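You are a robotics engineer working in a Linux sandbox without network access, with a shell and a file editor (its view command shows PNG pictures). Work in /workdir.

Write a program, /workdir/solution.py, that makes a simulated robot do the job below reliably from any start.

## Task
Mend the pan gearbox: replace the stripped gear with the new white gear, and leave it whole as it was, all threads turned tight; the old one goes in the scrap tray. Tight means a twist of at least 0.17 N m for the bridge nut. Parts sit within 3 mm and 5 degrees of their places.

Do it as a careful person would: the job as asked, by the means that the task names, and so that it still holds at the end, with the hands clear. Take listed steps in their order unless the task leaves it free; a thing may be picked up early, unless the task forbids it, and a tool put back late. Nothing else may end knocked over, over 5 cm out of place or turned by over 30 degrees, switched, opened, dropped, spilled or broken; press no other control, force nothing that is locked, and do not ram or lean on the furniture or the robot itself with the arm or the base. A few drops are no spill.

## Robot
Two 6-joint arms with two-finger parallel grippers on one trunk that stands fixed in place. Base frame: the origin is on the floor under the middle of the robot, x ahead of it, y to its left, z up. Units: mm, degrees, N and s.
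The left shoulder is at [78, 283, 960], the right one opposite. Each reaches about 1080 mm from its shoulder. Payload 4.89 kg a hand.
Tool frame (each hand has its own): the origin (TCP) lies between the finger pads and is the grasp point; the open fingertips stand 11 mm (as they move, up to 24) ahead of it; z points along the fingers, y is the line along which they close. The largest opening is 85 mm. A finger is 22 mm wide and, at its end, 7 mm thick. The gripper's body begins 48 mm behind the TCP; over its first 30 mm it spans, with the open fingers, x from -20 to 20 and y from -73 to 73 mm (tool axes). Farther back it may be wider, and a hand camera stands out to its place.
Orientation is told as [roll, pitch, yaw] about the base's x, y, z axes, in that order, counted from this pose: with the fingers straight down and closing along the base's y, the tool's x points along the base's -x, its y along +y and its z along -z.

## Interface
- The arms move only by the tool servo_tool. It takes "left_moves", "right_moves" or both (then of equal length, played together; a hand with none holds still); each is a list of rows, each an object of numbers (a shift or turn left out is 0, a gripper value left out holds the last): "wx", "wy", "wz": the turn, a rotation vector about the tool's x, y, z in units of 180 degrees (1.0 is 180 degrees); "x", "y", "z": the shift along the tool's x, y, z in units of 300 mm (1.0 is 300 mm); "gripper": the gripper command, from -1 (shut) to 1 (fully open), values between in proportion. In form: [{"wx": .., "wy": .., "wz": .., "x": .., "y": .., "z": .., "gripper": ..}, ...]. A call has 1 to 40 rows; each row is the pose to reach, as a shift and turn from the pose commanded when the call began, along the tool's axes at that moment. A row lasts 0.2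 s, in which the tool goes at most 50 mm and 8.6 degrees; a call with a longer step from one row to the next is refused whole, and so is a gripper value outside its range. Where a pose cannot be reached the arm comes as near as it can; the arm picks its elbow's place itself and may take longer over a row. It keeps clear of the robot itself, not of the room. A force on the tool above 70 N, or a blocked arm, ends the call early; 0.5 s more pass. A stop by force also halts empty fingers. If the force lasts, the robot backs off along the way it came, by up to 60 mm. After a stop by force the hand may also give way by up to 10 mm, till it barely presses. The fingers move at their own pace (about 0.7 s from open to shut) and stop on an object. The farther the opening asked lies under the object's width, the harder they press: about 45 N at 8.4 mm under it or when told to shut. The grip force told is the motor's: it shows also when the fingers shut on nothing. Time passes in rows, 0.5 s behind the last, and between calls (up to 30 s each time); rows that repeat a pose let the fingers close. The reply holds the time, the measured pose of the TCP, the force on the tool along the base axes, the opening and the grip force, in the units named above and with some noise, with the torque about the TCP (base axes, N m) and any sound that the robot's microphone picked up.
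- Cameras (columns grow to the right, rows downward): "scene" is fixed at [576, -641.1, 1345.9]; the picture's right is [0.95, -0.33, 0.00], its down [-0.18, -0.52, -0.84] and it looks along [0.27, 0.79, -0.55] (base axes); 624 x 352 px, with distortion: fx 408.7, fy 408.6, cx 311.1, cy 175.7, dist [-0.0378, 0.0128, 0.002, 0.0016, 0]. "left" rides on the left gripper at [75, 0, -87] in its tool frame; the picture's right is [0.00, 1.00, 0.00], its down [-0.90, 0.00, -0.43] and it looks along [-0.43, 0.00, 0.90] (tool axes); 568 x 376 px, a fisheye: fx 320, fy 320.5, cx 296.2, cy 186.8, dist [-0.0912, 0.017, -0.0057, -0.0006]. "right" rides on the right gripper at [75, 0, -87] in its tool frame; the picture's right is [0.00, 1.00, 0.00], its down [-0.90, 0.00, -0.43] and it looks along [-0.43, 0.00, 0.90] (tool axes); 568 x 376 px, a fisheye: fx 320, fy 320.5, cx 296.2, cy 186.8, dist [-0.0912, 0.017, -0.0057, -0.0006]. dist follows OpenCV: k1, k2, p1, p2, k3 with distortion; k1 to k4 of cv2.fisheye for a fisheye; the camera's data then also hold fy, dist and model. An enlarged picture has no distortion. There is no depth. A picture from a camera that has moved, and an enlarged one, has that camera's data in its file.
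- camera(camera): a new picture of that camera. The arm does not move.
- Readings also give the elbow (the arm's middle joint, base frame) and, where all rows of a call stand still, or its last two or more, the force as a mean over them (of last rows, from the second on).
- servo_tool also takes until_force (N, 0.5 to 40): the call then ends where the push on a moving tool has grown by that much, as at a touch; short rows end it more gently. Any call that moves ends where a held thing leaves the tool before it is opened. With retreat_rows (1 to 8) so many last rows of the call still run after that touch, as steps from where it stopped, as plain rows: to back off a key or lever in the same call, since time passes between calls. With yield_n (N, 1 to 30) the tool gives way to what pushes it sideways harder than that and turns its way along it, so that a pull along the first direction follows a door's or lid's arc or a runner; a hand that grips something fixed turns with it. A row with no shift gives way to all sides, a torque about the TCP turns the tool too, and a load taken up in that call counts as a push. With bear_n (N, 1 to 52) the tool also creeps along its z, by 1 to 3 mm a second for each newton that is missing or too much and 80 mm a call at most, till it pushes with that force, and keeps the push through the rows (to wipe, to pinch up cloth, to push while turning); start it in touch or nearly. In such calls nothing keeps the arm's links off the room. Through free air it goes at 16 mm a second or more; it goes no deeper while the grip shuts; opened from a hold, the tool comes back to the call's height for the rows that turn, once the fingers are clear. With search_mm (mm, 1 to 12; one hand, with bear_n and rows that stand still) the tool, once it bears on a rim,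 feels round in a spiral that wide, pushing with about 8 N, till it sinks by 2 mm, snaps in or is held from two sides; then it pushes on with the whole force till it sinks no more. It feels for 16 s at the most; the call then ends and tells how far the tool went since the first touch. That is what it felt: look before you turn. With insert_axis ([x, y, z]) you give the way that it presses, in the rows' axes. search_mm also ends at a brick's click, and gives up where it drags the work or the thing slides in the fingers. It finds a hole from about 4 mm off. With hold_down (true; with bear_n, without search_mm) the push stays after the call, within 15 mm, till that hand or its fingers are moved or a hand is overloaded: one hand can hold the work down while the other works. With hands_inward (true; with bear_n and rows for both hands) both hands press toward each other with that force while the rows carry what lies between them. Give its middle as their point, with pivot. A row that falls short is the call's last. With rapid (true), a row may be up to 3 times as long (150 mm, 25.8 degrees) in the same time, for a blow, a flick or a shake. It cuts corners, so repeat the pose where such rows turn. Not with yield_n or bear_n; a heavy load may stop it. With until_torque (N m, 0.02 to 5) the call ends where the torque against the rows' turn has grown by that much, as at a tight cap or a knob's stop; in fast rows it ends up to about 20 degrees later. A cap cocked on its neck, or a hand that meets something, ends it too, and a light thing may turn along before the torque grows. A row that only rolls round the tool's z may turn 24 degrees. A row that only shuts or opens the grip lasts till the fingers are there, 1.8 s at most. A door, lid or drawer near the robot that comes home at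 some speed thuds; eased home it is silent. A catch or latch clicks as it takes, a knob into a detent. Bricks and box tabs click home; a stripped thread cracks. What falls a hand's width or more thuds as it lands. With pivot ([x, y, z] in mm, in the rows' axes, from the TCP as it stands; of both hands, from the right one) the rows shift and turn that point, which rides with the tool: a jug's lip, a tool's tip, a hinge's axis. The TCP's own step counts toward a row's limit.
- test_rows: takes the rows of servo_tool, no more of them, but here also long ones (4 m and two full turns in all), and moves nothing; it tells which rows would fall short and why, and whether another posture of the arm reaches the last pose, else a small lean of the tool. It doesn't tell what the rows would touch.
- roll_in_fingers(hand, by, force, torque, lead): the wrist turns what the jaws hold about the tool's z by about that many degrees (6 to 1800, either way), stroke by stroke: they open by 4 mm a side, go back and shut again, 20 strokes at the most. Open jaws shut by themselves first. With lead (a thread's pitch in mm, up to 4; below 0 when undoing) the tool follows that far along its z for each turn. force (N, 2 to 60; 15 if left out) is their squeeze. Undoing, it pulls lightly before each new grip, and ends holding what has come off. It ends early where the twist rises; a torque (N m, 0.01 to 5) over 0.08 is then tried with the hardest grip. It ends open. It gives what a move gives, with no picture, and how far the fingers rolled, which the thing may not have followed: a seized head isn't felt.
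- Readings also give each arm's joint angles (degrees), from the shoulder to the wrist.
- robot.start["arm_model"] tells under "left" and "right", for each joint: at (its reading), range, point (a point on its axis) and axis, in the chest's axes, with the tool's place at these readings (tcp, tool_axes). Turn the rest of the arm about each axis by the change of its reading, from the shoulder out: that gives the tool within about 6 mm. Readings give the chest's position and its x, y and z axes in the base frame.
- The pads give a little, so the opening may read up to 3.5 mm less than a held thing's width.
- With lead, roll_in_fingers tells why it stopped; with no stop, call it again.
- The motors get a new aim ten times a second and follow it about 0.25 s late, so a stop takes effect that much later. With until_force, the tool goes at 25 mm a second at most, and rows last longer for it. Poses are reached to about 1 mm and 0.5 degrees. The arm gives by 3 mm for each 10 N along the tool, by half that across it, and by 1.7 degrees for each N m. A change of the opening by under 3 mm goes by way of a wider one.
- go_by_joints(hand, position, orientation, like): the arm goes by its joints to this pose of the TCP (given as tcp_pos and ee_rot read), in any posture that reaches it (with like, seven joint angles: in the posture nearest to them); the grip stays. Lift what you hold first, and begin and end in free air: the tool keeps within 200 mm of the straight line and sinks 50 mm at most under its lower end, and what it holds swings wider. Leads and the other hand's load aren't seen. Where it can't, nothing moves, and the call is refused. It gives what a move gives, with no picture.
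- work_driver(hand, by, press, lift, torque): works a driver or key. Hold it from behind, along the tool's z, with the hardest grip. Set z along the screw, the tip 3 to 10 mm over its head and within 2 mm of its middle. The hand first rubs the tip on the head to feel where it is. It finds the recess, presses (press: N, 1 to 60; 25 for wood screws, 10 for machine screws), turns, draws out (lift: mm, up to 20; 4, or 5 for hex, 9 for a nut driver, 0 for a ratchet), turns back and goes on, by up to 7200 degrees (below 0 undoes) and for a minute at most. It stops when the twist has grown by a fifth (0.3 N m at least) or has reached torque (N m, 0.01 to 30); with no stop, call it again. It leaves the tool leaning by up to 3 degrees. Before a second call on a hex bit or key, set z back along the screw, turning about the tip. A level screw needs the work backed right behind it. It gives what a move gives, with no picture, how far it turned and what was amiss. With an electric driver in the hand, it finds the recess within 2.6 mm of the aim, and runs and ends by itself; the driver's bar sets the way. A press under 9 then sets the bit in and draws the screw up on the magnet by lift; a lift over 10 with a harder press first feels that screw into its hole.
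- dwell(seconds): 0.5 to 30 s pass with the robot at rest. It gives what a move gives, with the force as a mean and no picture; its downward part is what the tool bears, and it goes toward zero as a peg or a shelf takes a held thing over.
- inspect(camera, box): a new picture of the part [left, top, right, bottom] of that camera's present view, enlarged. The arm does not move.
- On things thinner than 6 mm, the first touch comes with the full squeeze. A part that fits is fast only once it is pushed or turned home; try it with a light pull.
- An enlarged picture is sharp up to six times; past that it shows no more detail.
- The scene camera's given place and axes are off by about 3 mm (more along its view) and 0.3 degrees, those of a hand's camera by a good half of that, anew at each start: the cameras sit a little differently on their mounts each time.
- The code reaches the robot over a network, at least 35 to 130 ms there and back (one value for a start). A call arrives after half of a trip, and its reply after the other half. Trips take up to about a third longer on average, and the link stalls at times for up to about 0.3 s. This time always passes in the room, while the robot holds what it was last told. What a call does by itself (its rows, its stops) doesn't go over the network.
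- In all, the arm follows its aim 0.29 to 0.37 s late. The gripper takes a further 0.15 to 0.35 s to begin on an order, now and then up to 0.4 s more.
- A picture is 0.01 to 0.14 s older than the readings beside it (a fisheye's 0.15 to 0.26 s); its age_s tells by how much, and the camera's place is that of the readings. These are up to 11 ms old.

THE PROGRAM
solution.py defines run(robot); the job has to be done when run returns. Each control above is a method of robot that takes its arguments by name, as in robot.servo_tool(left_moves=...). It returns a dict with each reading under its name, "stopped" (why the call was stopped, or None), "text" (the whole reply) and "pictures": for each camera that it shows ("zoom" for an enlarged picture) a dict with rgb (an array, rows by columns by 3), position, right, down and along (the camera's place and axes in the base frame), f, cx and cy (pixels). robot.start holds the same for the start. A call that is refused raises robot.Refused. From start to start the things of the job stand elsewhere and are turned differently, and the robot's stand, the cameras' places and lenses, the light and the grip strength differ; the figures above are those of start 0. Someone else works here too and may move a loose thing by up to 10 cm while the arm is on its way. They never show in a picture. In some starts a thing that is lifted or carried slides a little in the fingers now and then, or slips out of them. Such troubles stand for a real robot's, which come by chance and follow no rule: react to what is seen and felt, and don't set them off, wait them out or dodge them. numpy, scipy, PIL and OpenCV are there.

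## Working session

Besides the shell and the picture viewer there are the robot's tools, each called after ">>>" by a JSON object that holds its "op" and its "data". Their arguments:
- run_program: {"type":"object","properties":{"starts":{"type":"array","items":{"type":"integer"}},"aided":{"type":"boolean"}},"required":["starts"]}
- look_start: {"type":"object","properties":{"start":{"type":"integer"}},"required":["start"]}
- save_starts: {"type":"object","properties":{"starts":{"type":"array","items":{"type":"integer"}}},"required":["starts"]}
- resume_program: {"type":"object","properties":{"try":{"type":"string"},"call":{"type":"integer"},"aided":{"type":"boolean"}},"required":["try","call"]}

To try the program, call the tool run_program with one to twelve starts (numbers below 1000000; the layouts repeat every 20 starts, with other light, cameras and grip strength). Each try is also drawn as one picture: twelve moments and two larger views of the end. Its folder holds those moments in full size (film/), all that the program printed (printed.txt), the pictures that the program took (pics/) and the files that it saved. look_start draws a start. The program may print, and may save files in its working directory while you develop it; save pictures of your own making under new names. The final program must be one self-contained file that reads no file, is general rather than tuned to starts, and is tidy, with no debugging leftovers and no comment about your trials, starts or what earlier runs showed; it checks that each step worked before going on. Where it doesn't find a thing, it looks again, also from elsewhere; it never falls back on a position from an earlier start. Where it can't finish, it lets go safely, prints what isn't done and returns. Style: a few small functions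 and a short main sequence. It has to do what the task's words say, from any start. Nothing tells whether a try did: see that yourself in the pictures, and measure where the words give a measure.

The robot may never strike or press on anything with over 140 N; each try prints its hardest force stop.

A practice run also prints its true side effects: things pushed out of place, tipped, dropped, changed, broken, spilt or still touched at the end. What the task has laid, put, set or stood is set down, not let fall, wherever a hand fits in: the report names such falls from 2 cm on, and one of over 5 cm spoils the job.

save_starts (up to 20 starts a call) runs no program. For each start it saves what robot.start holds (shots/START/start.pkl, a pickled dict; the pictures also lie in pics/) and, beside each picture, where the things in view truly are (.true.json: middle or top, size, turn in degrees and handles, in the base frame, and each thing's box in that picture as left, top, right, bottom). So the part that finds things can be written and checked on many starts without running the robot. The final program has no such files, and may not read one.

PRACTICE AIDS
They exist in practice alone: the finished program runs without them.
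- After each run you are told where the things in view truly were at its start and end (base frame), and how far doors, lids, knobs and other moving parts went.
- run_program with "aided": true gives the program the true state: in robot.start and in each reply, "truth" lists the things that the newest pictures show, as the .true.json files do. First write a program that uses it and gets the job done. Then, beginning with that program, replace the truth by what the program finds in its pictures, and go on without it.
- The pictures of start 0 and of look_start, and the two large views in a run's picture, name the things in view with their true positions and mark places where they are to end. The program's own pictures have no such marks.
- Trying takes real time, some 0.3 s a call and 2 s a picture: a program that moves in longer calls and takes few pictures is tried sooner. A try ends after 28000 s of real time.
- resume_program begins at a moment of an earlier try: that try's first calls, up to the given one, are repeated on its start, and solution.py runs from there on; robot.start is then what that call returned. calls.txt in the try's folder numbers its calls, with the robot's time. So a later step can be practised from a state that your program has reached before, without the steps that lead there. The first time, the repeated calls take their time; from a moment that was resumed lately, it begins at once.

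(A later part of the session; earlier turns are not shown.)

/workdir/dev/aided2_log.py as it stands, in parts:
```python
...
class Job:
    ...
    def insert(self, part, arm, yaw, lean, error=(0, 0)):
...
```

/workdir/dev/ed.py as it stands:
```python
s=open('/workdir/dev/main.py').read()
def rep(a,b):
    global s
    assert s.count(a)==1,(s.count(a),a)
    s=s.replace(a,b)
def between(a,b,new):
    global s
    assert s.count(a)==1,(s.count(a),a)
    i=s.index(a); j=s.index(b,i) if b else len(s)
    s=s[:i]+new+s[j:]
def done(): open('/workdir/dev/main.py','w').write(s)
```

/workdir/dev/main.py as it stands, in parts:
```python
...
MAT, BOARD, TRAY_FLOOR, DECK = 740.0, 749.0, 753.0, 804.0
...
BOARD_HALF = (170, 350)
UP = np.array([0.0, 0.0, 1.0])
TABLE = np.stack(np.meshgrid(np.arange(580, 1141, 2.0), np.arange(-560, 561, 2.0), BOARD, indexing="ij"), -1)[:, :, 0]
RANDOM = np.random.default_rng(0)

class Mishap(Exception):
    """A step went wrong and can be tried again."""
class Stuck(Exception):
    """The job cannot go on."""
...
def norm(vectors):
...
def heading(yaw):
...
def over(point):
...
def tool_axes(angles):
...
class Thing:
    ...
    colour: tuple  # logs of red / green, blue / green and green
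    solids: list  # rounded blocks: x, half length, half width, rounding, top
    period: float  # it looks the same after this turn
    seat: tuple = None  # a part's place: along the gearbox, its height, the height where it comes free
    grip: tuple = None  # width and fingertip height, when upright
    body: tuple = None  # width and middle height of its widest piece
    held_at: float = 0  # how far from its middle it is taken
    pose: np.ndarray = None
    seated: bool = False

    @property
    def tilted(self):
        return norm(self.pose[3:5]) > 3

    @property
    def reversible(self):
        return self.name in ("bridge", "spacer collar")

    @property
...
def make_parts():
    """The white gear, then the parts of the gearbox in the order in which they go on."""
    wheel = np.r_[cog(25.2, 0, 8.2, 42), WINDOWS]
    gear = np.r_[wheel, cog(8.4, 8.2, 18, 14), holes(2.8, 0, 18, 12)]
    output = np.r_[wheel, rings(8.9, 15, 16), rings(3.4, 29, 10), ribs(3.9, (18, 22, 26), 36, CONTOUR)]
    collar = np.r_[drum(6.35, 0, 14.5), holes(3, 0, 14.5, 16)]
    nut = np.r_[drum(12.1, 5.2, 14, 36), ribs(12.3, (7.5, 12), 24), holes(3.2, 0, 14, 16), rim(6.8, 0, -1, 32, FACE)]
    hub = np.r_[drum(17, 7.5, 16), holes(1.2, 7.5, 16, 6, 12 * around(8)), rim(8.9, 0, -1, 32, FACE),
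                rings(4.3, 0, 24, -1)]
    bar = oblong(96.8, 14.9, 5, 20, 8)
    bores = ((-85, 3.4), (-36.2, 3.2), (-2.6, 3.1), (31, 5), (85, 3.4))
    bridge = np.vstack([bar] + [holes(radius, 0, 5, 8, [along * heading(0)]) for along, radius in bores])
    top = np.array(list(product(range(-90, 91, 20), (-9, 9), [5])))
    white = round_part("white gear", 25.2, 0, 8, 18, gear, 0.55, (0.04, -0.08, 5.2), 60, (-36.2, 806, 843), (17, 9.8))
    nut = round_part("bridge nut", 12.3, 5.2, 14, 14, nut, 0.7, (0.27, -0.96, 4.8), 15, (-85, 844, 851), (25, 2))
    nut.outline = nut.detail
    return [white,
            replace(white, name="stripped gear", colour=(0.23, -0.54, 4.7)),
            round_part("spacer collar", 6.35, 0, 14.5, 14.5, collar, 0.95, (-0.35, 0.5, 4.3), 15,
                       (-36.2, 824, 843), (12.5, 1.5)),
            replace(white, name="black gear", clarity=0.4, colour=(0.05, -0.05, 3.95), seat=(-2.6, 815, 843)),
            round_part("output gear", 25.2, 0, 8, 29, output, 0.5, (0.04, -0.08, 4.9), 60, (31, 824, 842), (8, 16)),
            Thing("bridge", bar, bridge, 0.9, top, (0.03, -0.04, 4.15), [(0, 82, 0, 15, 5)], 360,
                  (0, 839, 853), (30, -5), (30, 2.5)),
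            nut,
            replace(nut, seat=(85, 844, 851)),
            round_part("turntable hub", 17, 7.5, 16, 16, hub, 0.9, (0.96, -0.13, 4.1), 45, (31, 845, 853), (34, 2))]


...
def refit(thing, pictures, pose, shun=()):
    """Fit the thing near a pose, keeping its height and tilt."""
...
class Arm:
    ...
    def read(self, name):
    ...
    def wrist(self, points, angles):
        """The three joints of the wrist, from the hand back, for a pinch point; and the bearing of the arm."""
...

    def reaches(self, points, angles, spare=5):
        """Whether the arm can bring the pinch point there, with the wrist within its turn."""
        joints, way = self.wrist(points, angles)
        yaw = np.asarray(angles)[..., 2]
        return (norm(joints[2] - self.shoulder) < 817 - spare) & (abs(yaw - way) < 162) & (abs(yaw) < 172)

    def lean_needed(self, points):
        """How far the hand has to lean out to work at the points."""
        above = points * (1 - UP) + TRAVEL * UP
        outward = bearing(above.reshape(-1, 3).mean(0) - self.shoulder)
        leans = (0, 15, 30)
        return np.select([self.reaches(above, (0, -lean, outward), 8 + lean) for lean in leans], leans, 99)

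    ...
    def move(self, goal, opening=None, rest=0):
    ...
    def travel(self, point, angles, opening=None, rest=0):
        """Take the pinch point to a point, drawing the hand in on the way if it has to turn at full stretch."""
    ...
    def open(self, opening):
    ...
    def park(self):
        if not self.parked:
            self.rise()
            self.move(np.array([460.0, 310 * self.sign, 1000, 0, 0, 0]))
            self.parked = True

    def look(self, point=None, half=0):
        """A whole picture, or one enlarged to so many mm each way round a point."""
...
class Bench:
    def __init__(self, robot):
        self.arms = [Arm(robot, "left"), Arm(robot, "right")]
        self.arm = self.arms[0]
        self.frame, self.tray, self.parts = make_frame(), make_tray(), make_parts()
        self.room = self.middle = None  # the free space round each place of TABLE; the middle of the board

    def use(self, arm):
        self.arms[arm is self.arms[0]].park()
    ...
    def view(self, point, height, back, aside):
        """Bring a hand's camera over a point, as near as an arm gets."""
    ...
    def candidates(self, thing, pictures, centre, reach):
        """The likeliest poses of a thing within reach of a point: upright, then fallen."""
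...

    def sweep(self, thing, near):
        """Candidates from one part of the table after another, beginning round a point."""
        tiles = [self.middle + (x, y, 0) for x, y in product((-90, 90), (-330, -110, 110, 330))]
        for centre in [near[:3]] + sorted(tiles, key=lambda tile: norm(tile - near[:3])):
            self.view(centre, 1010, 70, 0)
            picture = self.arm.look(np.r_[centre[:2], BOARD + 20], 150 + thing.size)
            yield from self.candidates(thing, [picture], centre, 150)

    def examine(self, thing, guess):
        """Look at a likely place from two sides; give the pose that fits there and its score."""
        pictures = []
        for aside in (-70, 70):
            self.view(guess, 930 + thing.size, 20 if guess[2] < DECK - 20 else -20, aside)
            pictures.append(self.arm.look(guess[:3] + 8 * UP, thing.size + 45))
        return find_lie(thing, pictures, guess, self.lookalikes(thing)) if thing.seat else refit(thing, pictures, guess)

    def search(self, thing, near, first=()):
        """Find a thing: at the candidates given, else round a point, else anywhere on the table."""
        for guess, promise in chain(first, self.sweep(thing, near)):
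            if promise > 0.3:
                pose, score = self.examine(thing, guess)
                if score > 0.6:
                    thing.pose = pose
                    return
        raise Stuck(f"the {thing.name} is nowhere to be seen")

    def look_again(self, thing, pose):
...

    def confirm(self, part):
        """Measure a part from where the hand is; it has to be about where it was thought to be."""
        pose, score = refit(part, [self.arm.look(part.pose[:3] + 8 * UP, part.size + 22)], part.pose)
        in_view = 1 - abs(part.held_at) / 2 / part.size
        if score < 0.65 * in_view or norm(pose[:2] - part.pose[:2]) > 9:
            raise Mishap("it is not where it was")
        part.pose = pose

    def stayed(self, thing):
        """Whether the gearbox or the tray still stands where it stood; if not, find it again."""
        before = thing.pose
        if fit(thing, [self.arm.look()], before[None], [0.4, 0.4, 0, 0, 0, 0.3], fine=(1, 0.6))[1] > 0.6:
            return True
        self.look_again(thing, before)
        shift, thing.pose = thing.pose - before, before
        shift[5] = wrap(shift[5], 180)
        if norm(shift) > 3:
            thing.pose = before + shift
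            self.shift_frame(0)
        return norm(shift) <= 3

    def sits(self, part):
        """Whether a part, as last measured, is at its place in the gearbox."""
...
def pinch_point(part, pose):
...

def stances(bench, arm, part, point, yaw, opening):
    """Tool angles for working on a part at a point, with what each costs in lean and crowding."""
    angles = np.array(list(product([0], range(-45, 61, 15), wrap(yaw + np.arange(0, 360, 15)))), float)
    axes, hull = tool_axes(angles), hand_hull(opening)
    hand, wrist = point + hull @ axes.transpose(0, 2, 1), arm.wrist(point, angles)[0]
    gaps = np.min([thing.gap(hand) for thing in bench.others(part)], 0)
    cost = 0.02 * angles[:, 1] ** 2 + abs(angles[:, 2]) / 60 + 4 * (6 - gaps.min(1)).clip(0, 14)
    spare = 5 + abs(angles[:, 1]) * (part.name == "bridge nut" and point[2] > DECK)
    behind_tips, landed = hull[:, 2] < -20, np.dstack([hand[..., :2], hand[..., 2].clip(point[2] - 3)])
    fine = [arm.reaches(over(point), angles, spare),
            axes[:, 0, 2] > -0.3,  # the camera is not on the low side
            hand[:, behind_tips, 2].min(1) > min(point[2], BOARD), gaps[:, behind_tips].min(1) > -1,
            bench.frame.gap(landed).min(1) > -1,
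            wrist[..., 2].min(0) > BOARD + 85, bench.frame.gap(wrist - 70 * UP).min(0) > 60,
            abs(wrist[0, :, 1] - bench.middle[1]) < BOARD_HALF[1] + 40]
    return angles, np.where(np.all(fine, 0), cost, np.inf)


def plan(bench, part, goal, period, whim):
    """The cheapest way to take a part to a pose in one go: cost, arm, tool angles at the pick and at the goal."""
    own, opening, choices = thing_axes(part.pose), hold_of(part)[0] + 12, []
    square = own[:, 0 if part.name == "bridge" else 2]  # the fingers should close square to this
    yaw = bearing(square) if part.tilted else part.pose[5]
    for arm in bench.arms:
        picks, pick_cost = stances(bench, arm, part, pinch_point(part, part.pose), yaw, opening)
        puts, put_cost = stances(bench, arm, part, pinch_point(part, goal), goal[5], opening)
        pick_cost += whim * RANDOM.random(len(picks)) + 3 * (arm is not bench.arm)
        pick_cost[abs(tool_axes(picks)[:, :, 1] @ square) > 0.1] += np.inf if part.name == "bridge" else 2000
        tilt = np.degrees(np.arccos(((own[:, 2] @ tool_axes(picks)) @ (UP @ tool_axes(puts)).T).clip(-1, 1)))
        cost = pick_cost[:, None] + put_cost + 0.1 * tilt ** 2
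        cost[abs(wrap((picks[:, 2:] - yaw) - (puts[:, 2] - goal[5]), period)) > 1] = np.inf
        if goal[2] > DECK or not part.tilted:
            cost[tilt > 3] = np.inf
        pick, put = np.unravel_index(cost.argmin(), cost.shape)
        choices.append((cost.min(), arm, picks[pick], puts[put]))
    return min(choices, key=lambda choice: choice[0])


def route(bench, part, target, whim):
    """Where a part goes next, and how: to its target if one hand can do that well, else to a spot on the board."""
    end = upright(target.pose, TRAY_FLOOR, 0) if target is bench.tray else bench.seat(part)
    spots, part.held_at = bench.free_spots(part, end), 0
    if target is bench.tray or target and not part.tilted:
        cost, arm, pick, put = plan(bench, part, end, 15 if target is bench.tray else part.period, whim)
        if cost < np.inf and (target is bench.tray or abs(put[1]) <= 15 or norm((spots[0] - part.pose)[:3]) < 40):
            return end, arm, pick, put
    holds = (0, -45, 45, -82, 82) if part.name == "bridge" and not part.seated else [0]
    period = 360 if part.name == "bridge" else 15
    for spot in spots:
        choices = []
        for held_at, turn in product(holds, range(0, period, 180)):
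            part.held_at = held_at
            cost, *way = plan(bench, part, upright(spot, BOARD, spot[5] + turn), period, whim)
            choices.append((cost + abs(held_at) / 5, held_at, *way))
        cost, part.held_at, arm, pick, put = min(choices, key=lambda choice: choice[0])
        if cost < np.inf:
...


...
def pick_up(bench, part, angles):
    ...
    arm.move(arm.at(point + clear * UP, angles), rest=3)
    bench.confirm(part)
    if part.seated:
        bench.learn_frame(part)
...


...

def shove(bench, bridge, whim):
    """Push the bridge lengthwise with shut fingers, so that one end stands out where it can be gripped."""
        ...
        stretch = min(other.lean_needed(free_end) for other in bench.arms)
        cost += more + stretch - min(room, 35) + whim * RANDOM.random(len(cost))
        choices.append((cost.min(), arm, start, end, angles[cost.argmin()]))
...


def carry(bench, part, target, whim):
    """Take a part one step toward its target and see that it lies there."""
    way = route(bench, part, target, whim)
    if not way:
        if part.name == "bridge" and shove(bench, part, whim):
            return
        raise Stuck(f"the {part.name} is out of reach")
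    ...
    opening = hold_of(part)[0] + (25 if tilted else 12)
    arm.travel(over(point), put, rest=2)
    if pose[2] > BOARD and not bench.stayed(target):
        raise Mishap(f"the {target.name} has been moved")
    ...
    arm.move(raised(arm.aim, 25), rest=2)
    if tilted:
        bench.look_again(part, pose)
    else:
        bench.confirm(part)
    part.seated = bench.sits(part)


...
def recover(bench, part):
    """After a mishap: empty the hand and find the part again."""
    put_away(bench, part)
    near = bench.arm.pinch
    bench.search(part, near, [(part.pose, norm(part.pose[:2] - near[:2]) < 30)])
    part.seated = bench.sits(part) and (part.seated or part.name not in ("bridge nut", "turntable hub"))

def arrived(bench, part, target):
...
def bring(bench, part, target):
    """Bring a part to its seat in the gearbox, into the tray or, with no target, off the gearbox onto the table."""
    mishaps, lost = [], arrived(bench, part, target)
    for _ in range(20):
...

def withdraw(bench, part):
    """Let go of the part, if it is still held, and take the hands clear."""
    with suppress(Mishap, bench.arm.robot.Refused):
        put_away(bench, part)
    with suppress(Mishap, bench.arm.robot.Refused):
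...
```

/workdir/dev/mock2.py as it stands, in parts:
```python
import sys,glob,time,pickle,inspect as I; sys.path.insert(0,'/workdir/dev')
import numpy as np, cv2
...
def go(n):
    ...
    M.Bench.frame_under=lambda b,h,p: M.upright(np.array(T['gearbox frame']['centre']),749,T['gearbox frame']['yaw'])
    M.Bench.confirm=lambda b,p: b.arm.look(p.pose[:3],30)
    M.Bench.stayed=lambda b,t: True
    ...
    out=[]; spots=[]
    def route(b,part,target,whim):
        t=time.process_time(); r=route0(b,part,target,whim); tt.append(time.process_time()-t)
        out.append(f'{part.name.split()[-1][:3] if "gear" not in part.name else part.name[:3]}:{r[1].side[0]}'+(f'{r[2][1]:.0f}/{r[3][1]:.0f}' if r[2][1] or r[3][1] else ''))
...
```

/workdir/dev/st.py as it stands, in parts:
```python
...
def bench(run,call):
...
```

```bash
cd /workdir && f(){ dev/lg 022_start$1 $2 $3 165 | grep -E "^ examine|route|refit.*confirm|MISHAP|DROP"; }; f 72 212 312;  f 72 368 420; echo; f 76 163 200
```

```text
!! DROP
!! MISHAP carry Mishap('it is not in the fingers')
 examine 220 output gear score 1.36 [875.6 26.8 821.9 37.4 -28. 44.2] err [ 0.3 0.4 -0.2] yaw -9.8 truetilt 46 11.5s
= route output gear [875.6 26.8 821.9 37.4 -28. 44.2] -> [790. -74. 749. 0. 0. 36.] left [ 0. -30. 53.2] [ 0. 15. 45.]
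 refit 223 confirm<pick_up output gear score 1.32 [875.3 26.4 821.9 37.4 -28. 44.6] moved [-0.2 -0.4] err [ 0.1 -0. -0.2] yaw -9.4 truetilt 46
!! MISHAP carry Mishap('it is not in the fingers')
 examine 233 output gear score 0.46 [853.8 2.6 823.6 -62.2 138.7 263.7] err [ 4. 2.4 -7.1] yaw 24.7 truetilt 0 11.7s
 examine 239 output gear score 0.23 [871.7 60.7 844.5 146.9 -54.5 29.6] err [13.8 52.3 13.2] yaw -29.4 truetilt 0 10.9s
 examine 245 output gear score 0.29 [1011.5 23.4 775.2 -5.2 -40. 80.8] err [146.2 21.6 -31.9] yaw 21.8 truetilt 0 12.3s
 examine 249 output gear score 0.17 [870.1 52.5 848.4 114.3 106.7 199.7] err [18. 45.3 17.2] yaw 20.7 truetilt 0 12.1s
 examine 253 output gear score 0.24 [913.9 84.8 760.7 83.7 144.8 249.3] err [ 60.7 80.2 -71.3] yaw 10.3 truetilt 0 12.7s
 examine 259 output gear score 0.18 [869.7 84.8 846.5 74. 74.4 -31.5] err [23.6 72. 24.8] yaw 29.5 truetilt 0 11.9s
 examine 263 output gear score 0.25 [869.7 54.4 857. 115.3 96.1 138.1] err [18.3 45.9 26.5] yaw 19.1 truetilt 0 11.2s
 examine 267 output gear score 0.20 [ 872.9 83.4 857. -136. 79.5 49.4] err [19.7 85.1 25.7] yaw -9.6 truetilt 0 12.2s
 examine 271 output gear score 0.18 [862.4 79.2 863.1 -94. 110.1 76. ] err [12.7 81.6 33.3] yaw 17.0 truetilt 0 10.6s
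 examine 277 output gear score 0.25 [891.5 -2. 840.2 -74.9 116.6 219.2] err [43.5 0.1 11.4] yaw -19.8 truetilt 0 7.4s
 examine 282 output gear score 0.37 [ 918.9 -258.6 777.3 83.8 -154.4 250.7] err [ 62. -262.1 -55.1] yaw 11.7 truetilt 0 10.2s
 examine 286 output gear score 0.28 [ 921.3 -247.3 773.8 7.7 6.1 167.4] err [ 66.8 -252.2 -30. ] yaw -11.6 truetilt 0 14.2s
 examine 290 output gear score 0.33 [ 921.1 -244.5 796.5 -158.2 -14.3 30.3] err [ 64.6 -242.3 -34.9] yaw -28.7 truetilt 0 11.5s
 examine 296 output gear score 1.40 [ 856.1 3.7 804. 0. 0. -121. ] err [0.1 0.7 0.4] yaw -0.0 truetilt 0 11.9s
= route output gear [ 856.1 3.7 804. 0. 0. -121. ] -> [790. -74. 749. 0. 0. -75.] left [ 0. 0. -46.] [0. 0. 0.]
 refit 300 confirm<pick_up output gear score 1.23 [ 855.9 3.5 804. 0. 0. -120.6] moved [-0.2 -0.3] err [-0.1 0.5 0.4] yaw 0.4 truetilt 0
 refit 313 confirm<carry output gear score 1.22 [789.7 -74.9 749. 0. 0. -74.3] moved [-0.3 -0.9] err [0.7 0.1 0.4] yaw 0.7 truetilt 0
= route black gear [882.3 71.6 815. 0. 0. -86. ] -> [772. 280. 749. 0. 0. -30.] left [ 0. 0. -56.] [0. 0. 0.]
 refit 372 confirm<pick_up white gear score 0.14 [ 939.1 -246.5 749. 0. 0. 148.9] moved [4.7 8.2] err [ 42.1 -26.5 0. ] yaw -19.1 truetilt 0
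!! MISHAP carry Mishap('it is not where it was')
 examine 377 white gear score 0.09 [ 924.8 -248.5 744.6 170.6 -39.8 150.3] err [ 27.6 -29.3 -22.4] yaw -17.7 truetilt 0 10.7s
 examine 383 white gear score 1.52 [ 897. -219.2 749. 0. 0. -11.7] err [-0. 0.8 0. ] yaw 0.3 truetilt 0 12.3s
= route white gear [ 897. -219.2 749. 0. 0. -11.7] -> [ 754. -146. 749. 0. 0. -90.] right [ 0. 0. 78.3] [0. 0. 0.]
 refit 386 confirm<pick_up white gear score 1.28 [ 896.4 -219.8 749. 0. 0. -11.7] moved [-0.5 -0.6] err [-0.6 0.2 0. ] yaw 0.3 truetilt 0
!! MISHAP carry Mishap('it is not in the fingers')
 examine 400 white gear score 1.32 [ 838.6 -192.2 749. 0. 0. -53. ] err [0.6 0.8 0. ] yaw -0.0 truetilt 0 11.4s
= route white gear [ 838.6 -192.2 749. 0. 0. -53. ] -> [ 754. -146. 749. 0. 0. -30.] right [ 0. 0. -23.] [0. 0. 0.]
 refit 403 confirm<pick_up white gear score 1.36 [ 838.5 -192.4 749. 0. 0. -53.1] moved [-0.1 -0.3] err [0.5 0.6 0. ] yaw -0.1 truetilt 0
 refit 418 confirm<carry white gear score 1.24 [ 754.7 -145.2 749. 0. 0. -30.7] moved [0.7 0.8] err [ 0.7 -0.2 0. ] yaw 0.3 truetilt 0
= route white gear [ 754.7 -145.2 749. 0. 0. -30.7] -> [880. 105.4 806. 0. 0. -86. ] left [ 0. 0. 14.3] [ 0. 0. 79.]

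!! MISHAP carry Mishap('it is not in the fingers')
 examine 169 output gear score 0.23 [639.1 -21.2 766.3 -41. 148.7 6.3] err [-150.8 -43.5 -78.7] yaw 8.3 truetilt 48 6.8s
 examine 173 output gear score 0.28 [ 831.3 -152. 776.7 -8.3 8.2 94.4] err [ 37.4 -174. -41.2] yaw -23.6 truetilt 48 10.6s
 examine 177 output gear score 0.27 [ 827.6 -135. 780.3 6.2 10.7 95.3] err [ 34.2 -160.6 -37.6] yaw -22.7 truetilt 48 12.9s
 examine 181 output gear score 0.30 [ 825.7 -148.5 784.9 2.9 13.7 151.2] err [ 33.1 -173.2 -33.1] yaw -26.8 truetilt 48 13.7s
 examine 187 output gear score 0.25 [770.8 -3. 831. -12.5 -94.6 156.7] err [-39.4 -25.2 -2.4] yaw -21.3 truetilt 48 8.7s
 examine 191 output gear score 1.01 [ 798.5 12.3 822.4 -47.9 -11.4 -109.8] err [-0. -1.1 -0.2] yaw 12.2 truetilt 48 10.8s
= route output gear [ 798.5 12.3 822.4 -47.9 -11.4 -109.8] -> [ 772. -164. 749. 0. 0. -213.2] right [ 0. 15. 103.4] [ 0. -30. 0.]
 refit 194 confirm<pick_up output gear score 0.97 [ 798.4 12.6 822.4 -47.9 -11.4 -109.4] moved [-0. 0.3] err [-0.1 -0.8 -0.2] yaw 12.6 truetilt 48
```

```bash
cd /workdir && cat > /tmp/a.py <<'E'
import re,glob,numpy as np,collections
R=collections.defaultdict(list)
for f in glob.glob('runs/022_*/log.txt')+glob.glob('runs/013_*/log.txt'):
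    for l in open(f):
        m=re.match(r'  examine (\d+) (.*) score (\S+) \[(.*?)\] err \[(.*?)\].*truetilt (\d+)',l)
        if m and ('022' in f or m[2] not in('bridge nut','turntable hub','spacer collar')):
            e=np.linalg.norm(np.array(m[5].split(),float)); R[m[2],'true' if e<4 else 'near' if e<25 else 'false'].append((float(m[3]),int(m[6])))
for k in sorted(R):
    v=sorted(R[k]); print(k,len(v),v[:7] if k[1]=='true' else v[-6:])
E
python /tmp/a.py; grep -h "confirm<carry" runs/022_*/log.txt | awk '{for(i=1;i<=NF;i++) if($i=="score"){k=$(i-2)" "$(i-1); s=$(i+1)}; if(!(k in lo)||s<lo[k])lo[k]=s} END{for(k in lo)print k,lo[k]}'
```

```text
('black gear', 'true') 6 [(0.94, 0), (1.05, 0), (1.18, 0), (1.25, 0), (1.26, 0), (1.36, 13)]
('bridge', 'false') 35 [(0.46, 90), (0.47, 90), (0.49, 90), (0.5, 49), (0.52, 90), (0.6, 49)]
('bridge', 'near') 4 [(0.46, 49), (0.46, 90), (0.52, 49), (0.72, 49)]
('bridge', 'true') 38 [(0.73, 49), (0.88, 11), (1.0, 0), (1.1, 10), (1.13, 8), (1.13, 12), (1.14, 26)]
('bridge nut', 'true') 23 [(0.86, 0), (0.91, 0), (0.93, 0), (0.93, 0), (0.94, 90), (0.96, 0), (0.97, 43)]
('output gear', 'false') 19 [(0.28, 0), (0.28, 48), (0.29, 0), (0.3, 48), (0.33, 0), (0.37, 0)]
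('output gear', 'near') 11 [(0.52, 180), (0.6, 180), (0.81, 136), (0.98, 136), (1.03, 25), (1.1, 180)]
('output gear', 'true') 16 [(1.01, 48), (1.15, 136), (1.16, 136), (1.23, 180), (1.24, 136), (1.31, 0), (1.32, 135)]
('scrap tray', 'false') 5 [(0.22, 0), (0.49, 0), (0.49, 0), (0.5, 0), (0.51, 0)]
('scrap tray', 'true') 25 [(1.08, 0), (1.08, 0), (1.08, 0), (1.08, 0), (1.1, 0), (1.12, 0), (1.12, 0)]
('spacer collar', 'false') 10 [(0.18, 90), (0.18, 90), (0.2, 90), (0.21, 90), (0.27, 90), (0.32, 90)]
('spacer collar', 'true') 47 [(0.4, 90), (0.42, 90), (0.42, 90), (0.43, 90), (0.43, 90), (0.44, 90), (0.45, 90)]
('stripped gear', 'false') 52 [(0.15, 0), (0.15, 0), (0.17, 0), (0.19, 0), (0.21, 0), (0.33, 0)]
('stripped gear', 'true') 26 [(0.72, 0), (0.76, 0), (0.77, 0), (0.77, 0), (0.87, 0), (0.88, 0), (0.9, 0)]
('turntable hub', 'true') 13 [(0.7, 0), (0.88, 0), (0.92, 0), (0.92, 0), (0.97, 0), (0.98, 0), (1.0, 0)]
('white gear', 'false') 14 [(0.19, 8), (0.21, 8), (0.23, 8), (0.25, 8), (0.25, 8), (0.29, 8)]
('white gear', 'true') 32 [(1.16, 0), (1.29, 11), (1.32, 0), (1.35, 0), (1.35, 0), (1.35, 22), (1.37, 0)]
confirm<carry bridge 0.95
white gear 0.87
output gear 0.84
spacer collar 0.57
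turntable hub 0.90
bridge nut 0.64
stripped gear 0.85
black gear 0.92
```

```bash
cd /workdir && cat > /tmp/e.py <<'E'
import sys; sys.path.insert(0,'/workdir/dev')
from ed import *
rep('nut, 0.7, (0.27','nut, 0.62, (0.27')
rep('collar, 0.95,','collar, 0.85,')
rep('hub, 0.9,','hub, 0.8,')
rep('bridge, 0.9, top','bridge, 1.0, top')
rep('name="stripped gear", colour','name="stripped gear", clarity=0.5, colour')
rep('''    seated: bool = False
''','''    seated: bool = False
    unmoved: bool = False  # a search has just found it where it was thought to be
''')
between('    def reaches(self','\n\n    def lean_needed','''    def reaches(self, points, angles, spare=5):
        """Whether the pinch point gets there with the wrist within its turn and the hand clear of both arms."""
        joints, way = self.wrist(points, angles)
        yaw = np.asarray(angles)[..., 2]
        folded = self.sign * (tool_axes(angles)[..., 2] * heading(way + 90)).sum(-1)
        clear = (folded < 0.72) & (norm(points - PARKED * (1, -self.sign, 1)) > 260)
        return (norm(joints[2] - self.shoulder) < 817 - spare) & (abs(yaw - way) < 162) & (abs(yaw) < 172) & clear''')
rep('''            self.move(np.array([460.0, 310 * self.sign, 1000, 0, 0, 0]))''','''            self.move(np.r_[PARKED * (1, self.sign, 1), 0, 0, 0])''')
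rep('''UP = np.array([0.0, 0.0, 1.0])
''','''UP = np.array([0.0, 0.0, 1.0])
PARKED = np.array([460.0, 310.0, 1000.0])  # where the left hand waits; the right one waits opposite
''')
between('    def sweep(self','\n\n    def examine','''    def sweep(self, thing, near):
        """Candidates from one part of the table after another, beginning round a point; thrice, from other sides."""
        tiles = [self.middle + (x, y, 0) for x, y in product((-90, 90), (-330, -110, 110, 330))]
        areas = [(near, 70), (near, 150)] + [(tile, 150) for tile in sorted(tiles, key=lambda tile: norm(tile - near))]
        for aside, (centre, reach) in product((0, -70, 70), areas):
            self.view(centre, 1010, 70 - abs(aside), aside)
            picture = self.arm.look(np.r_[centre[:2], BOARD + 20], max(reach, 110) + thing.size)
            yield from self.candidates(thing, [picture], centre, reach)''')
rep('chain(first, self.sweep(thing, near))','chain(first, self.sweep(thing, near[:3]))')
between('    def confirm(self','\n\n    def stayed','''    def confirm(self, part, least):
        """Measure a part from where the hand is; it has to be about where it was thought to be."""
        pose, score = refit(part, [self.arm.look(part.pose[:3] + 8 * UP, part.size + 22)], part.pose)
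        if score > least and norm(pose[:2] - part.pose[:2]) < 9:
            part.pose = pose
        elif not part.unmoved:
            raise Mishap("it is not where it was")
        part.unmoved = False''')
rep('''    bench.confirm(part)
    if part.seated:''','''    bench.confirm(part, 0.5)
    if part.seated:''')
rep('''        bench.confirm(part)
    part.seated = bench.sits(part)''','''        bench.confirm(part, 0.65)
    part.seated = bench.sits(part)''')
rep('''    near = bench.arm.pinch
    bench.search(part, near, [(part.pose, norm(part.pose[:2] - near[:2]) < 30)])
''','''    near, expected = bench.arm.pinch, pinch_point(part, part.pose)
    bench.search(part, near, [(part.pose, norm(expected[:2] - near[:2]) < 30)])
    part.unmoved = norm(pinch_point(part, part.pose) - expected) < 4
''')
# wariness
rep('def stances(bench, arm, part, point, yaw, opening):\n    """Tool angles for working on a part at a point, with what each costs in lean and crowding."""',
    'def stances(bench, arm, part, point, yaw, opening):\n    """Tool angles for working on a part at a point, with what each costs in lean and crowding.\n\n    With each mishap in a row, crowding counts for more and chance has more say.\n    """')
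rep('''    cost = 0.02 * angles[:, 1] ** 2 + abs(angles[:, 2]) / 60 + 4 * (6 - gaps.min(1)).clip(0, 14)
''','''    crowding, wariness = (6 - gaps.min(1)).clip(0, 14), 3 ** min(bench.mishaps, 5) - 1
    cost = 0.02 * angles[:, 1] ** 2 + abs(angles[:, 2]) / 60 + 4 * crowding
    cost += wariness * (crowding + 2 * RANDOM.random(len(cost)))
''')
rep("# the camera is not on the low side","# the fingers do not point back at the robot")
rep('def plan(bench, part, goal, period, whim):','def plan(bench, part, goal, period):')
rep('''        pick_cost += whim * RANDOM.random(len(picks)) + 3 * (arm is not bench.arm)
        pick_cost[abs(tool_axes(picks)[:, :, 1] @ square) > 0.1] += np.inf if part.name == "bridge" else 2000
''','''        askew = abs(tool_axes(picks)[:, :, 1] @ square)
        if part.name == "bridge":
            pick_cost[askew > 0.1] = np.inf
        pick_cost += 2000 * ((0.1 < askew) & (askew < 0.99)) + 3 * (arm is not bench.arm)
''')
rep('def route(bench, part, target, whim):','def route(bench, part, target):')
rep('''        cost, arm, pick, put = plan(bench, part, end, 15 if target is bench.tray else part.period, whim)
        if cost < np.inf and (target is bench.tray or abs(put[1]) <= 15 or norm((spots[0] - part.pose)[:3]) < 40):
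''','''        period, lean = (15, 30) if target is bench.tray else (part.period, 15)
        cost, arm, pick, put = plan(bench, part, end, period)
        if cost < np.inf and (abs(put[1]) <= lean or norm((spots[0] - part.pose)[:3]) < 40):
''')
rep('spot[5] + turn), period, whim)','spot[5] + turn), period)')
rep('def shove(bench, bridge, whim):','def shove(bench, bridge):')
rep(' - min(room, 35) + whim * RANDOM.random(len(cost))',' - min(room, 35)')
rep('def carry(bench, part, target, whim):','def carry(bench, part, target):')
rep('way = route(bench, part, target, whim)','way = route(bench, part, target)')
rep('shove(bench, part, whim):\n            return','shove(bench, part):\n            return')
rep('''    arm.travel(over(point), put, rest=2)
''','''    if part.name == "bridge" and arm.read("opening") < 15:
        put = put + (25, 0, 0)  # held on edge, it has to lean to lie down flat
    arm.travel(over(point), put, rest=2)
''')
rep('''        self.room = self.middle = None  # the free space round each place of TABLE; the middle of the board
''','''        self.room = self.middle = None  # the free space round each place of TABLE; the middle of the board
        self.mishaps = 0  # since a part was last carried well
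''')
between('    mishaps, lost = [], arrived','\n\n\ndef withdraw','''    lost, reason = arrived(bench, part, target), "no way there was found"
    for _ in range(30):
        try:
            if lost:
                recover(bench, part)
            else:
                carry(bench, part, target)
                bench.mishaps = 0
        except Mishap as mishap:
            lost, reason = True, mishap
            bench.mishaps += 1
        else:
            if arrived(bench, part, target):
                bench.mishaps = 0
                return
            lost = False
    raise Stuck(f"the {part.name} does not get there: {reason}")''')
done()
E
python /tmp/e.py; awk 'length>120{print FNR": "length}' dev/main.py; sed -i 's/M.Bench.confirm=lambda b,p:/M.Bench.confirm=lambda b,p,l:/; s/def route(b,part,target,whim)/def route(b,part,target)/; s/route0(b,part,target,whim)/route0(b,part,target)/' dev/mock2.py; dev/two mock2.py 1 4 5 6 12 13 14 19
```

```text
1 368 722 0.9 hub:l nut:l nut:l bri:l out:l bla:l col:l str:l(-8) whi:r-15/-15 whi:l col:l bla:l out:l bri:l nut:l nut:l hub:l
12 426 896 0.9 hub:r-15/-15 nut:r-15/-15 nut:l bri:l out:l-15/-15 bla:l col:l str:l(-8) whi:r whi:l col:l bla:l out:l-15/-15 bri:l nut:l nut:r-15/-15 hub:r-15/-15
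13 372 718 1.0 hub:r nut:r nut:l bri:r out:r bla:r col:l str:l(-8) whi:r-15/-30 whi:r col:l bla:l out:r bri:r nut:l nut:r hub:r
14 353 669 0.9 hub:l nut:l nut:l bri:l out:l bla:l col:l str:l(-8) whi:l-15/-15 col:l bla:l out:l bri:l nut:l nut:l hub:l
19 368 708 1.2 hub:l nut:l nut:l bri:l out:l bla:l col:l str:l(-8) whi:r-15/-15 whi:l col:l bla:l out:l bri:l nut:l nut:l hub:l
4 569 1034 0.9 hub:r nut:r nut:r15/15 bri:r out:r-15/-15 bla:r-15/-15 col:r str:l-30/-30(-8) whi:r-15/-15 col:r bla:r-15/-15 out:r-15/-15 bri:r nut:r15/15 nut:r hub:r
5 368 708 1.0 hub:l nut:l nut:l bri:l out:l bla:l col:l str:l(-8) whi:r-15/-15 whi:l col:l bla:l out:l bri:l nut:l nut:l hub:l
6 358 685 0.9 hub:l nut:r nut:r bri:r out:r bla:l col:l str:l(-8) whi:r col:l bla:l out:l bri:l nut:l nut:r hub:l
```

```bash
cd /workdir && cat > /tmp/e.py <<'E'
import sys; sys.path.insert(0,'/workdir/dev')
from ed import *
rep('''    unmoved: bool = False  # a search has just found it where it was thought to be
''','')
between('    def confirm(self','\n\n    def stayed','''    def confirm(self, part, least):
        """Measure a part from where the hand is; tell whether it shows about where it was thought to be."""
        pose, score = refit(part, [self.arm.look(part.pose[:3] + 8 * UP, part.size + 22)], part.pose)
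        there = score > least and norm(pose[:2] - part.pose[:2]) < 9
        if there:
            part.pose = pose
        return there''')
rep('''    bench.confirm(part, 0.5)
''','''    if not bench.confirm(part, 0.5) and bench.mishaps < 2:  # after that, two searches outweigh this one view
        raise Mishap("it is not where it was")
''')
rep('''    if tilted:
        bench.look_again(part, pose)
    else:
        bench.confirm(part, 0.65)
''','''    if tilted or not bench.confirm(part, 0.65):
        bench.look_again(part, pose)
''')
rep('''    near, expected = bench.arm.pinch, pinch_point(part, part.pose)
    bench.search(part, near, [(part.pose, norm(expected[:2] - near[:2]) < 30)])
    part.unmoved = norm(pinch_point(part, part.pose) - expected) < 4
''','''    near = bench.arm.pinch
    bench.search(part, near, [(part.pose, norm((pinch_point(part, part.pose) - near)[:2]) < 30)])
''')
done()
E
python /tmp/e.py; sed -i 's/M.Bench.confirm=lambda b,p,l: b.arm.look(p.pose\[:3\],30)/M.Bench.confirm=lambda b,p,l: [b.arm.look(p.pose[:3],30)]/' dev/mock2.py; dev/two mock2.py 1 4; ls shots
```

```text
1 368 722 0.9 hub:l nut:l nut:l bri:l out:l bla:l col:l str:l(-8) whi:r-15/-15 whi:l col:l bla:l out:l bri:l nut:l nut:l hub:l
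4 569 1034 0.9 hub:r nut:r nut:r15/15 bri:r out:r-15/-15 bla:r-15/-15 col:r str:l-30/-30(-8) whi:r-15/-15 col:r bla:r-15/-15 out:r-15/-15 bri:r nut:r15/15 nut:r hub:r
0
1
10
11
12
13
14
15
16
17
18
19
2
24
25
29
3
30
35
37
4
42
5
6
7
8
9
```

>>> {"op": "save_starts", "data": {"starts": [61,68,69,72,77,84]}}

```text
shots/61: start.pkl, pics/000_scene.true.json, pics/000_right.true.json, pics/000_left.true.json
shots/68: start.pkl, pics/000_scene.true.json, pics/000_right.true.json, pics/000_left.true.json
shots/69: start.pkl, pics/000_scene.true.json, pics/000_right.true.json, pics/000_left.true.json
shots/72: start.pkl, pics/000_scene.true.json, pics/000_right.true.json, pics/000_left.true.json
shots/77: start.pkl, pics/000_scene.true.json, pics/000_right.true.json, pics/000_left.true.json
shots/84: start.pkl, pics/000_scene.true.json, pics/000_right.true.json, pics/000_left.true.json
```

```bash
cd /workdir && cat > /tmp/e.py <<'E'
import sys; sys.path.insert(0,'/workdir/dev')
from ed import *
rep('''    bench.search(part, near, [(part.pose, norm((pinch_point(part, part.pose) - near)[:2]) < 30)])
''','''    lost_on_the_way = bench.mishaps and norm((pinch_point(part, part.pose) - near)[:2]) > 30
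    bench.search(part, near, [] if lost_on_the_way else [(part.pose, 1)])
''')
done()
E
python /tmp/e.py; dev/res 022_start68 238 1 840,-16
```

```text
(no output)
```

>>> {"op": "resume_program", "data": {"try": "022_start68", "call": 238, "aided": true}}

```text
start 68: the program ran to its end; ended at 592 s after 63 calls; force stops 0; side effects: none; picture: runs/024_start68/film.png
truly, at the start (base frame, mm): gearbox frame middle [848.0, -97.0, 800.0], turned -99.0 degrees; white gear middle [961.0, -289.0, 758.0], turned 34.0 degrees; black gear middle [849.0, -95.0, 824.0], turned -99.0 degrees; output gear middle [844.0, -128.0, 838.0], turned -99.0 degrees; gearbox bridge middle [848.0, -97.0, 842.0], turned -99.0 degrees; bridge nut middle [861.0, -13.0, 851.0], turned -99.0 degrees; bridge nut middle [836.0, -181.0, 851.0], turned -99.0 degrees; turntable hub middle [844.0, -128.0, 853.0], turned -99.0 degrees; stripped gear middle [854.0, -61.0, 815.0], turned -99.0 degrees; scrap top [859.0, 127.0, 753.0], turned -40.0 degrees
truly, at the end (base frame, mm): gearbox frame middle [848.0, -97.0, 800.0], turned -99.0 degrees; white gear middle [854.0, -61.0, 815.0], turned 82.0 degrees; spacer collar middle [853.0, -61.0, 831.0], turned 25.0 degrees; black gear middle [730.0, -225.0, 758.0], turned -149.0 degrees; output gear middle [742.0, -32.0, 763.0], turned -180.0 degrees; gearbox bridge middle [861.0, -272.0, 751.0], turned -150.0 degrees; bridge nut middle [821.0, 33.0, 756.0], turned 174.0 degrees; bridge nut middle [806.0, -243.0, 756.0], turned -141.0 degrees; turntable hub middle [725.0, -134.0, 757.0], turned -105.0 degrees; stripped gear middle [858.0, 128.0, 762.0], turned -119.0 degrees; scrap top [859.0, 127.0, 753.0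], turned -40.0 degrees; gearbox project board middle [841.0, -40.0, 748.0], turned -95.0 degrees; scrap tray middle [859.0, 127.0, 759.0], turned -40.0 degrees; leaflet middle [1189.0, 72.0, 873.0], turned -86.0 degrees
calls 63 time 592.0
```

```bash
cd /workdir && grep -E "route|examine [0-9]|MISHAP" runs/023_start68/log.txt | cut -c1-190; dev/res 022_start77 142 1 765,-77
```

```text
grep: runs/023_start68/log.txt: No such file or directory
```

>>> {"op": "resume_program", "data": {"try": "022_start77", "call": 142, "aided": true}}

```text
start 77: the program ran to its end; ended at 368 s after 27 calls; force stops 0; side effects: none; picture: runs/025_start77/film.png
truly, at the start (base frame, mm): gearbox frame middle [793.0, 4.0, 800.0], turned -93.0 degrees; white gear middle [922.0, -198.0, 758.0], turned -127.0 degrees; black gear middle [794.0, 7.0, 824.0], turned -93.0 degrees; output gear middle [792.0, -27.0, 838.0], turned -93.0 degrees; gearbox bridge middle [793.0, 4.0, 842.0], turned -93.0 degrees; bridge nut middle [798.0, 89.0, 851.0], turned -93.0 degrees; bridge nut middle [789.0, -81.0, 851.0], turned -93.0 degrees; turntable hub middle [792.0, -27.0, 853.0], turned -93.0 degrees; stripped gear middle [795.0, 40.0, 815.0], turned -93.0 degrees; scrap top [860.0, 202.0, 753.0], turned -91.0 degrees; gearbox project board middle [789.0, -51.0, 748.0], turned -91.0 degrees
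truly, at the end (base frame, mm): gearbox frame middle [794.0, 4.0, 800.0], turned -93.0 degrees; white gear middle [922.0, -198.0, 758.0], turned -127.0 degrees; spacer collar middle [795.0, 41.0, 831.0], turned -93.0 degrees; black gear middle [793.0, 7.0, 824.0], turned -94.0 degrees; output gear middle [792.0, -26.0, 838.0], turned -94.0 degrees; gearbox bridge middle [788.0, -135.0, 751.0], turned 16.0 degrees; bridge nut middle [767.0, 181.0, 756.0], turned -141.0 degrees; bridge nut middle [826.0, -206.0, 756.0], turned 141.0 degrees; turntable hub middle [676.0, -49.0, 757.0], turned -90.0 degrees; stripped gear middle [795.0, 41.0, 815.0], turned -93.0 degrees; scrap top [860.0, 202.0, 753.0], turned -91.0 degrees; gearbox project board middle [789.0, -51.0, 748.0], turned -91.0 degrees; scrap tray middle [860.0, 202.0, 759.0], turned -91.0 degrees; leaflet middle [1135.0, -36.0, 873.0], turned -93.0 degrees
calls 27 time 367.5
```

```bash
cd /workdir && grep -E "route|MISHAP" runs/024_start68/log.txt | cut -c1-190; cp dev/main.py dev/main_026.py; dev/mk 3
```

```text
= route spacer collar [842.6 -22.5 810.3 -85.7 -32.2  71.6] -> [790.  70. 749.   0.   0.  51.] right [ 0.   0.  20.6] [0. 0. 0.]
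= route spacer collar [791.2  78.  754.4  90.3   0.2 -22.1] -> [ 790.    76.   749.     0.     0.  -247.2] right [  0.  -30.   90.1] [   0.   45. -135.]
= route spacer collar [788.2  73.9 749.    0.    0.  -78.4] -> [853.6 -61.  824.    0.    0.  -98.7] right [ 0.   0.  -3.4] [ 0.   0.  66.3]
```

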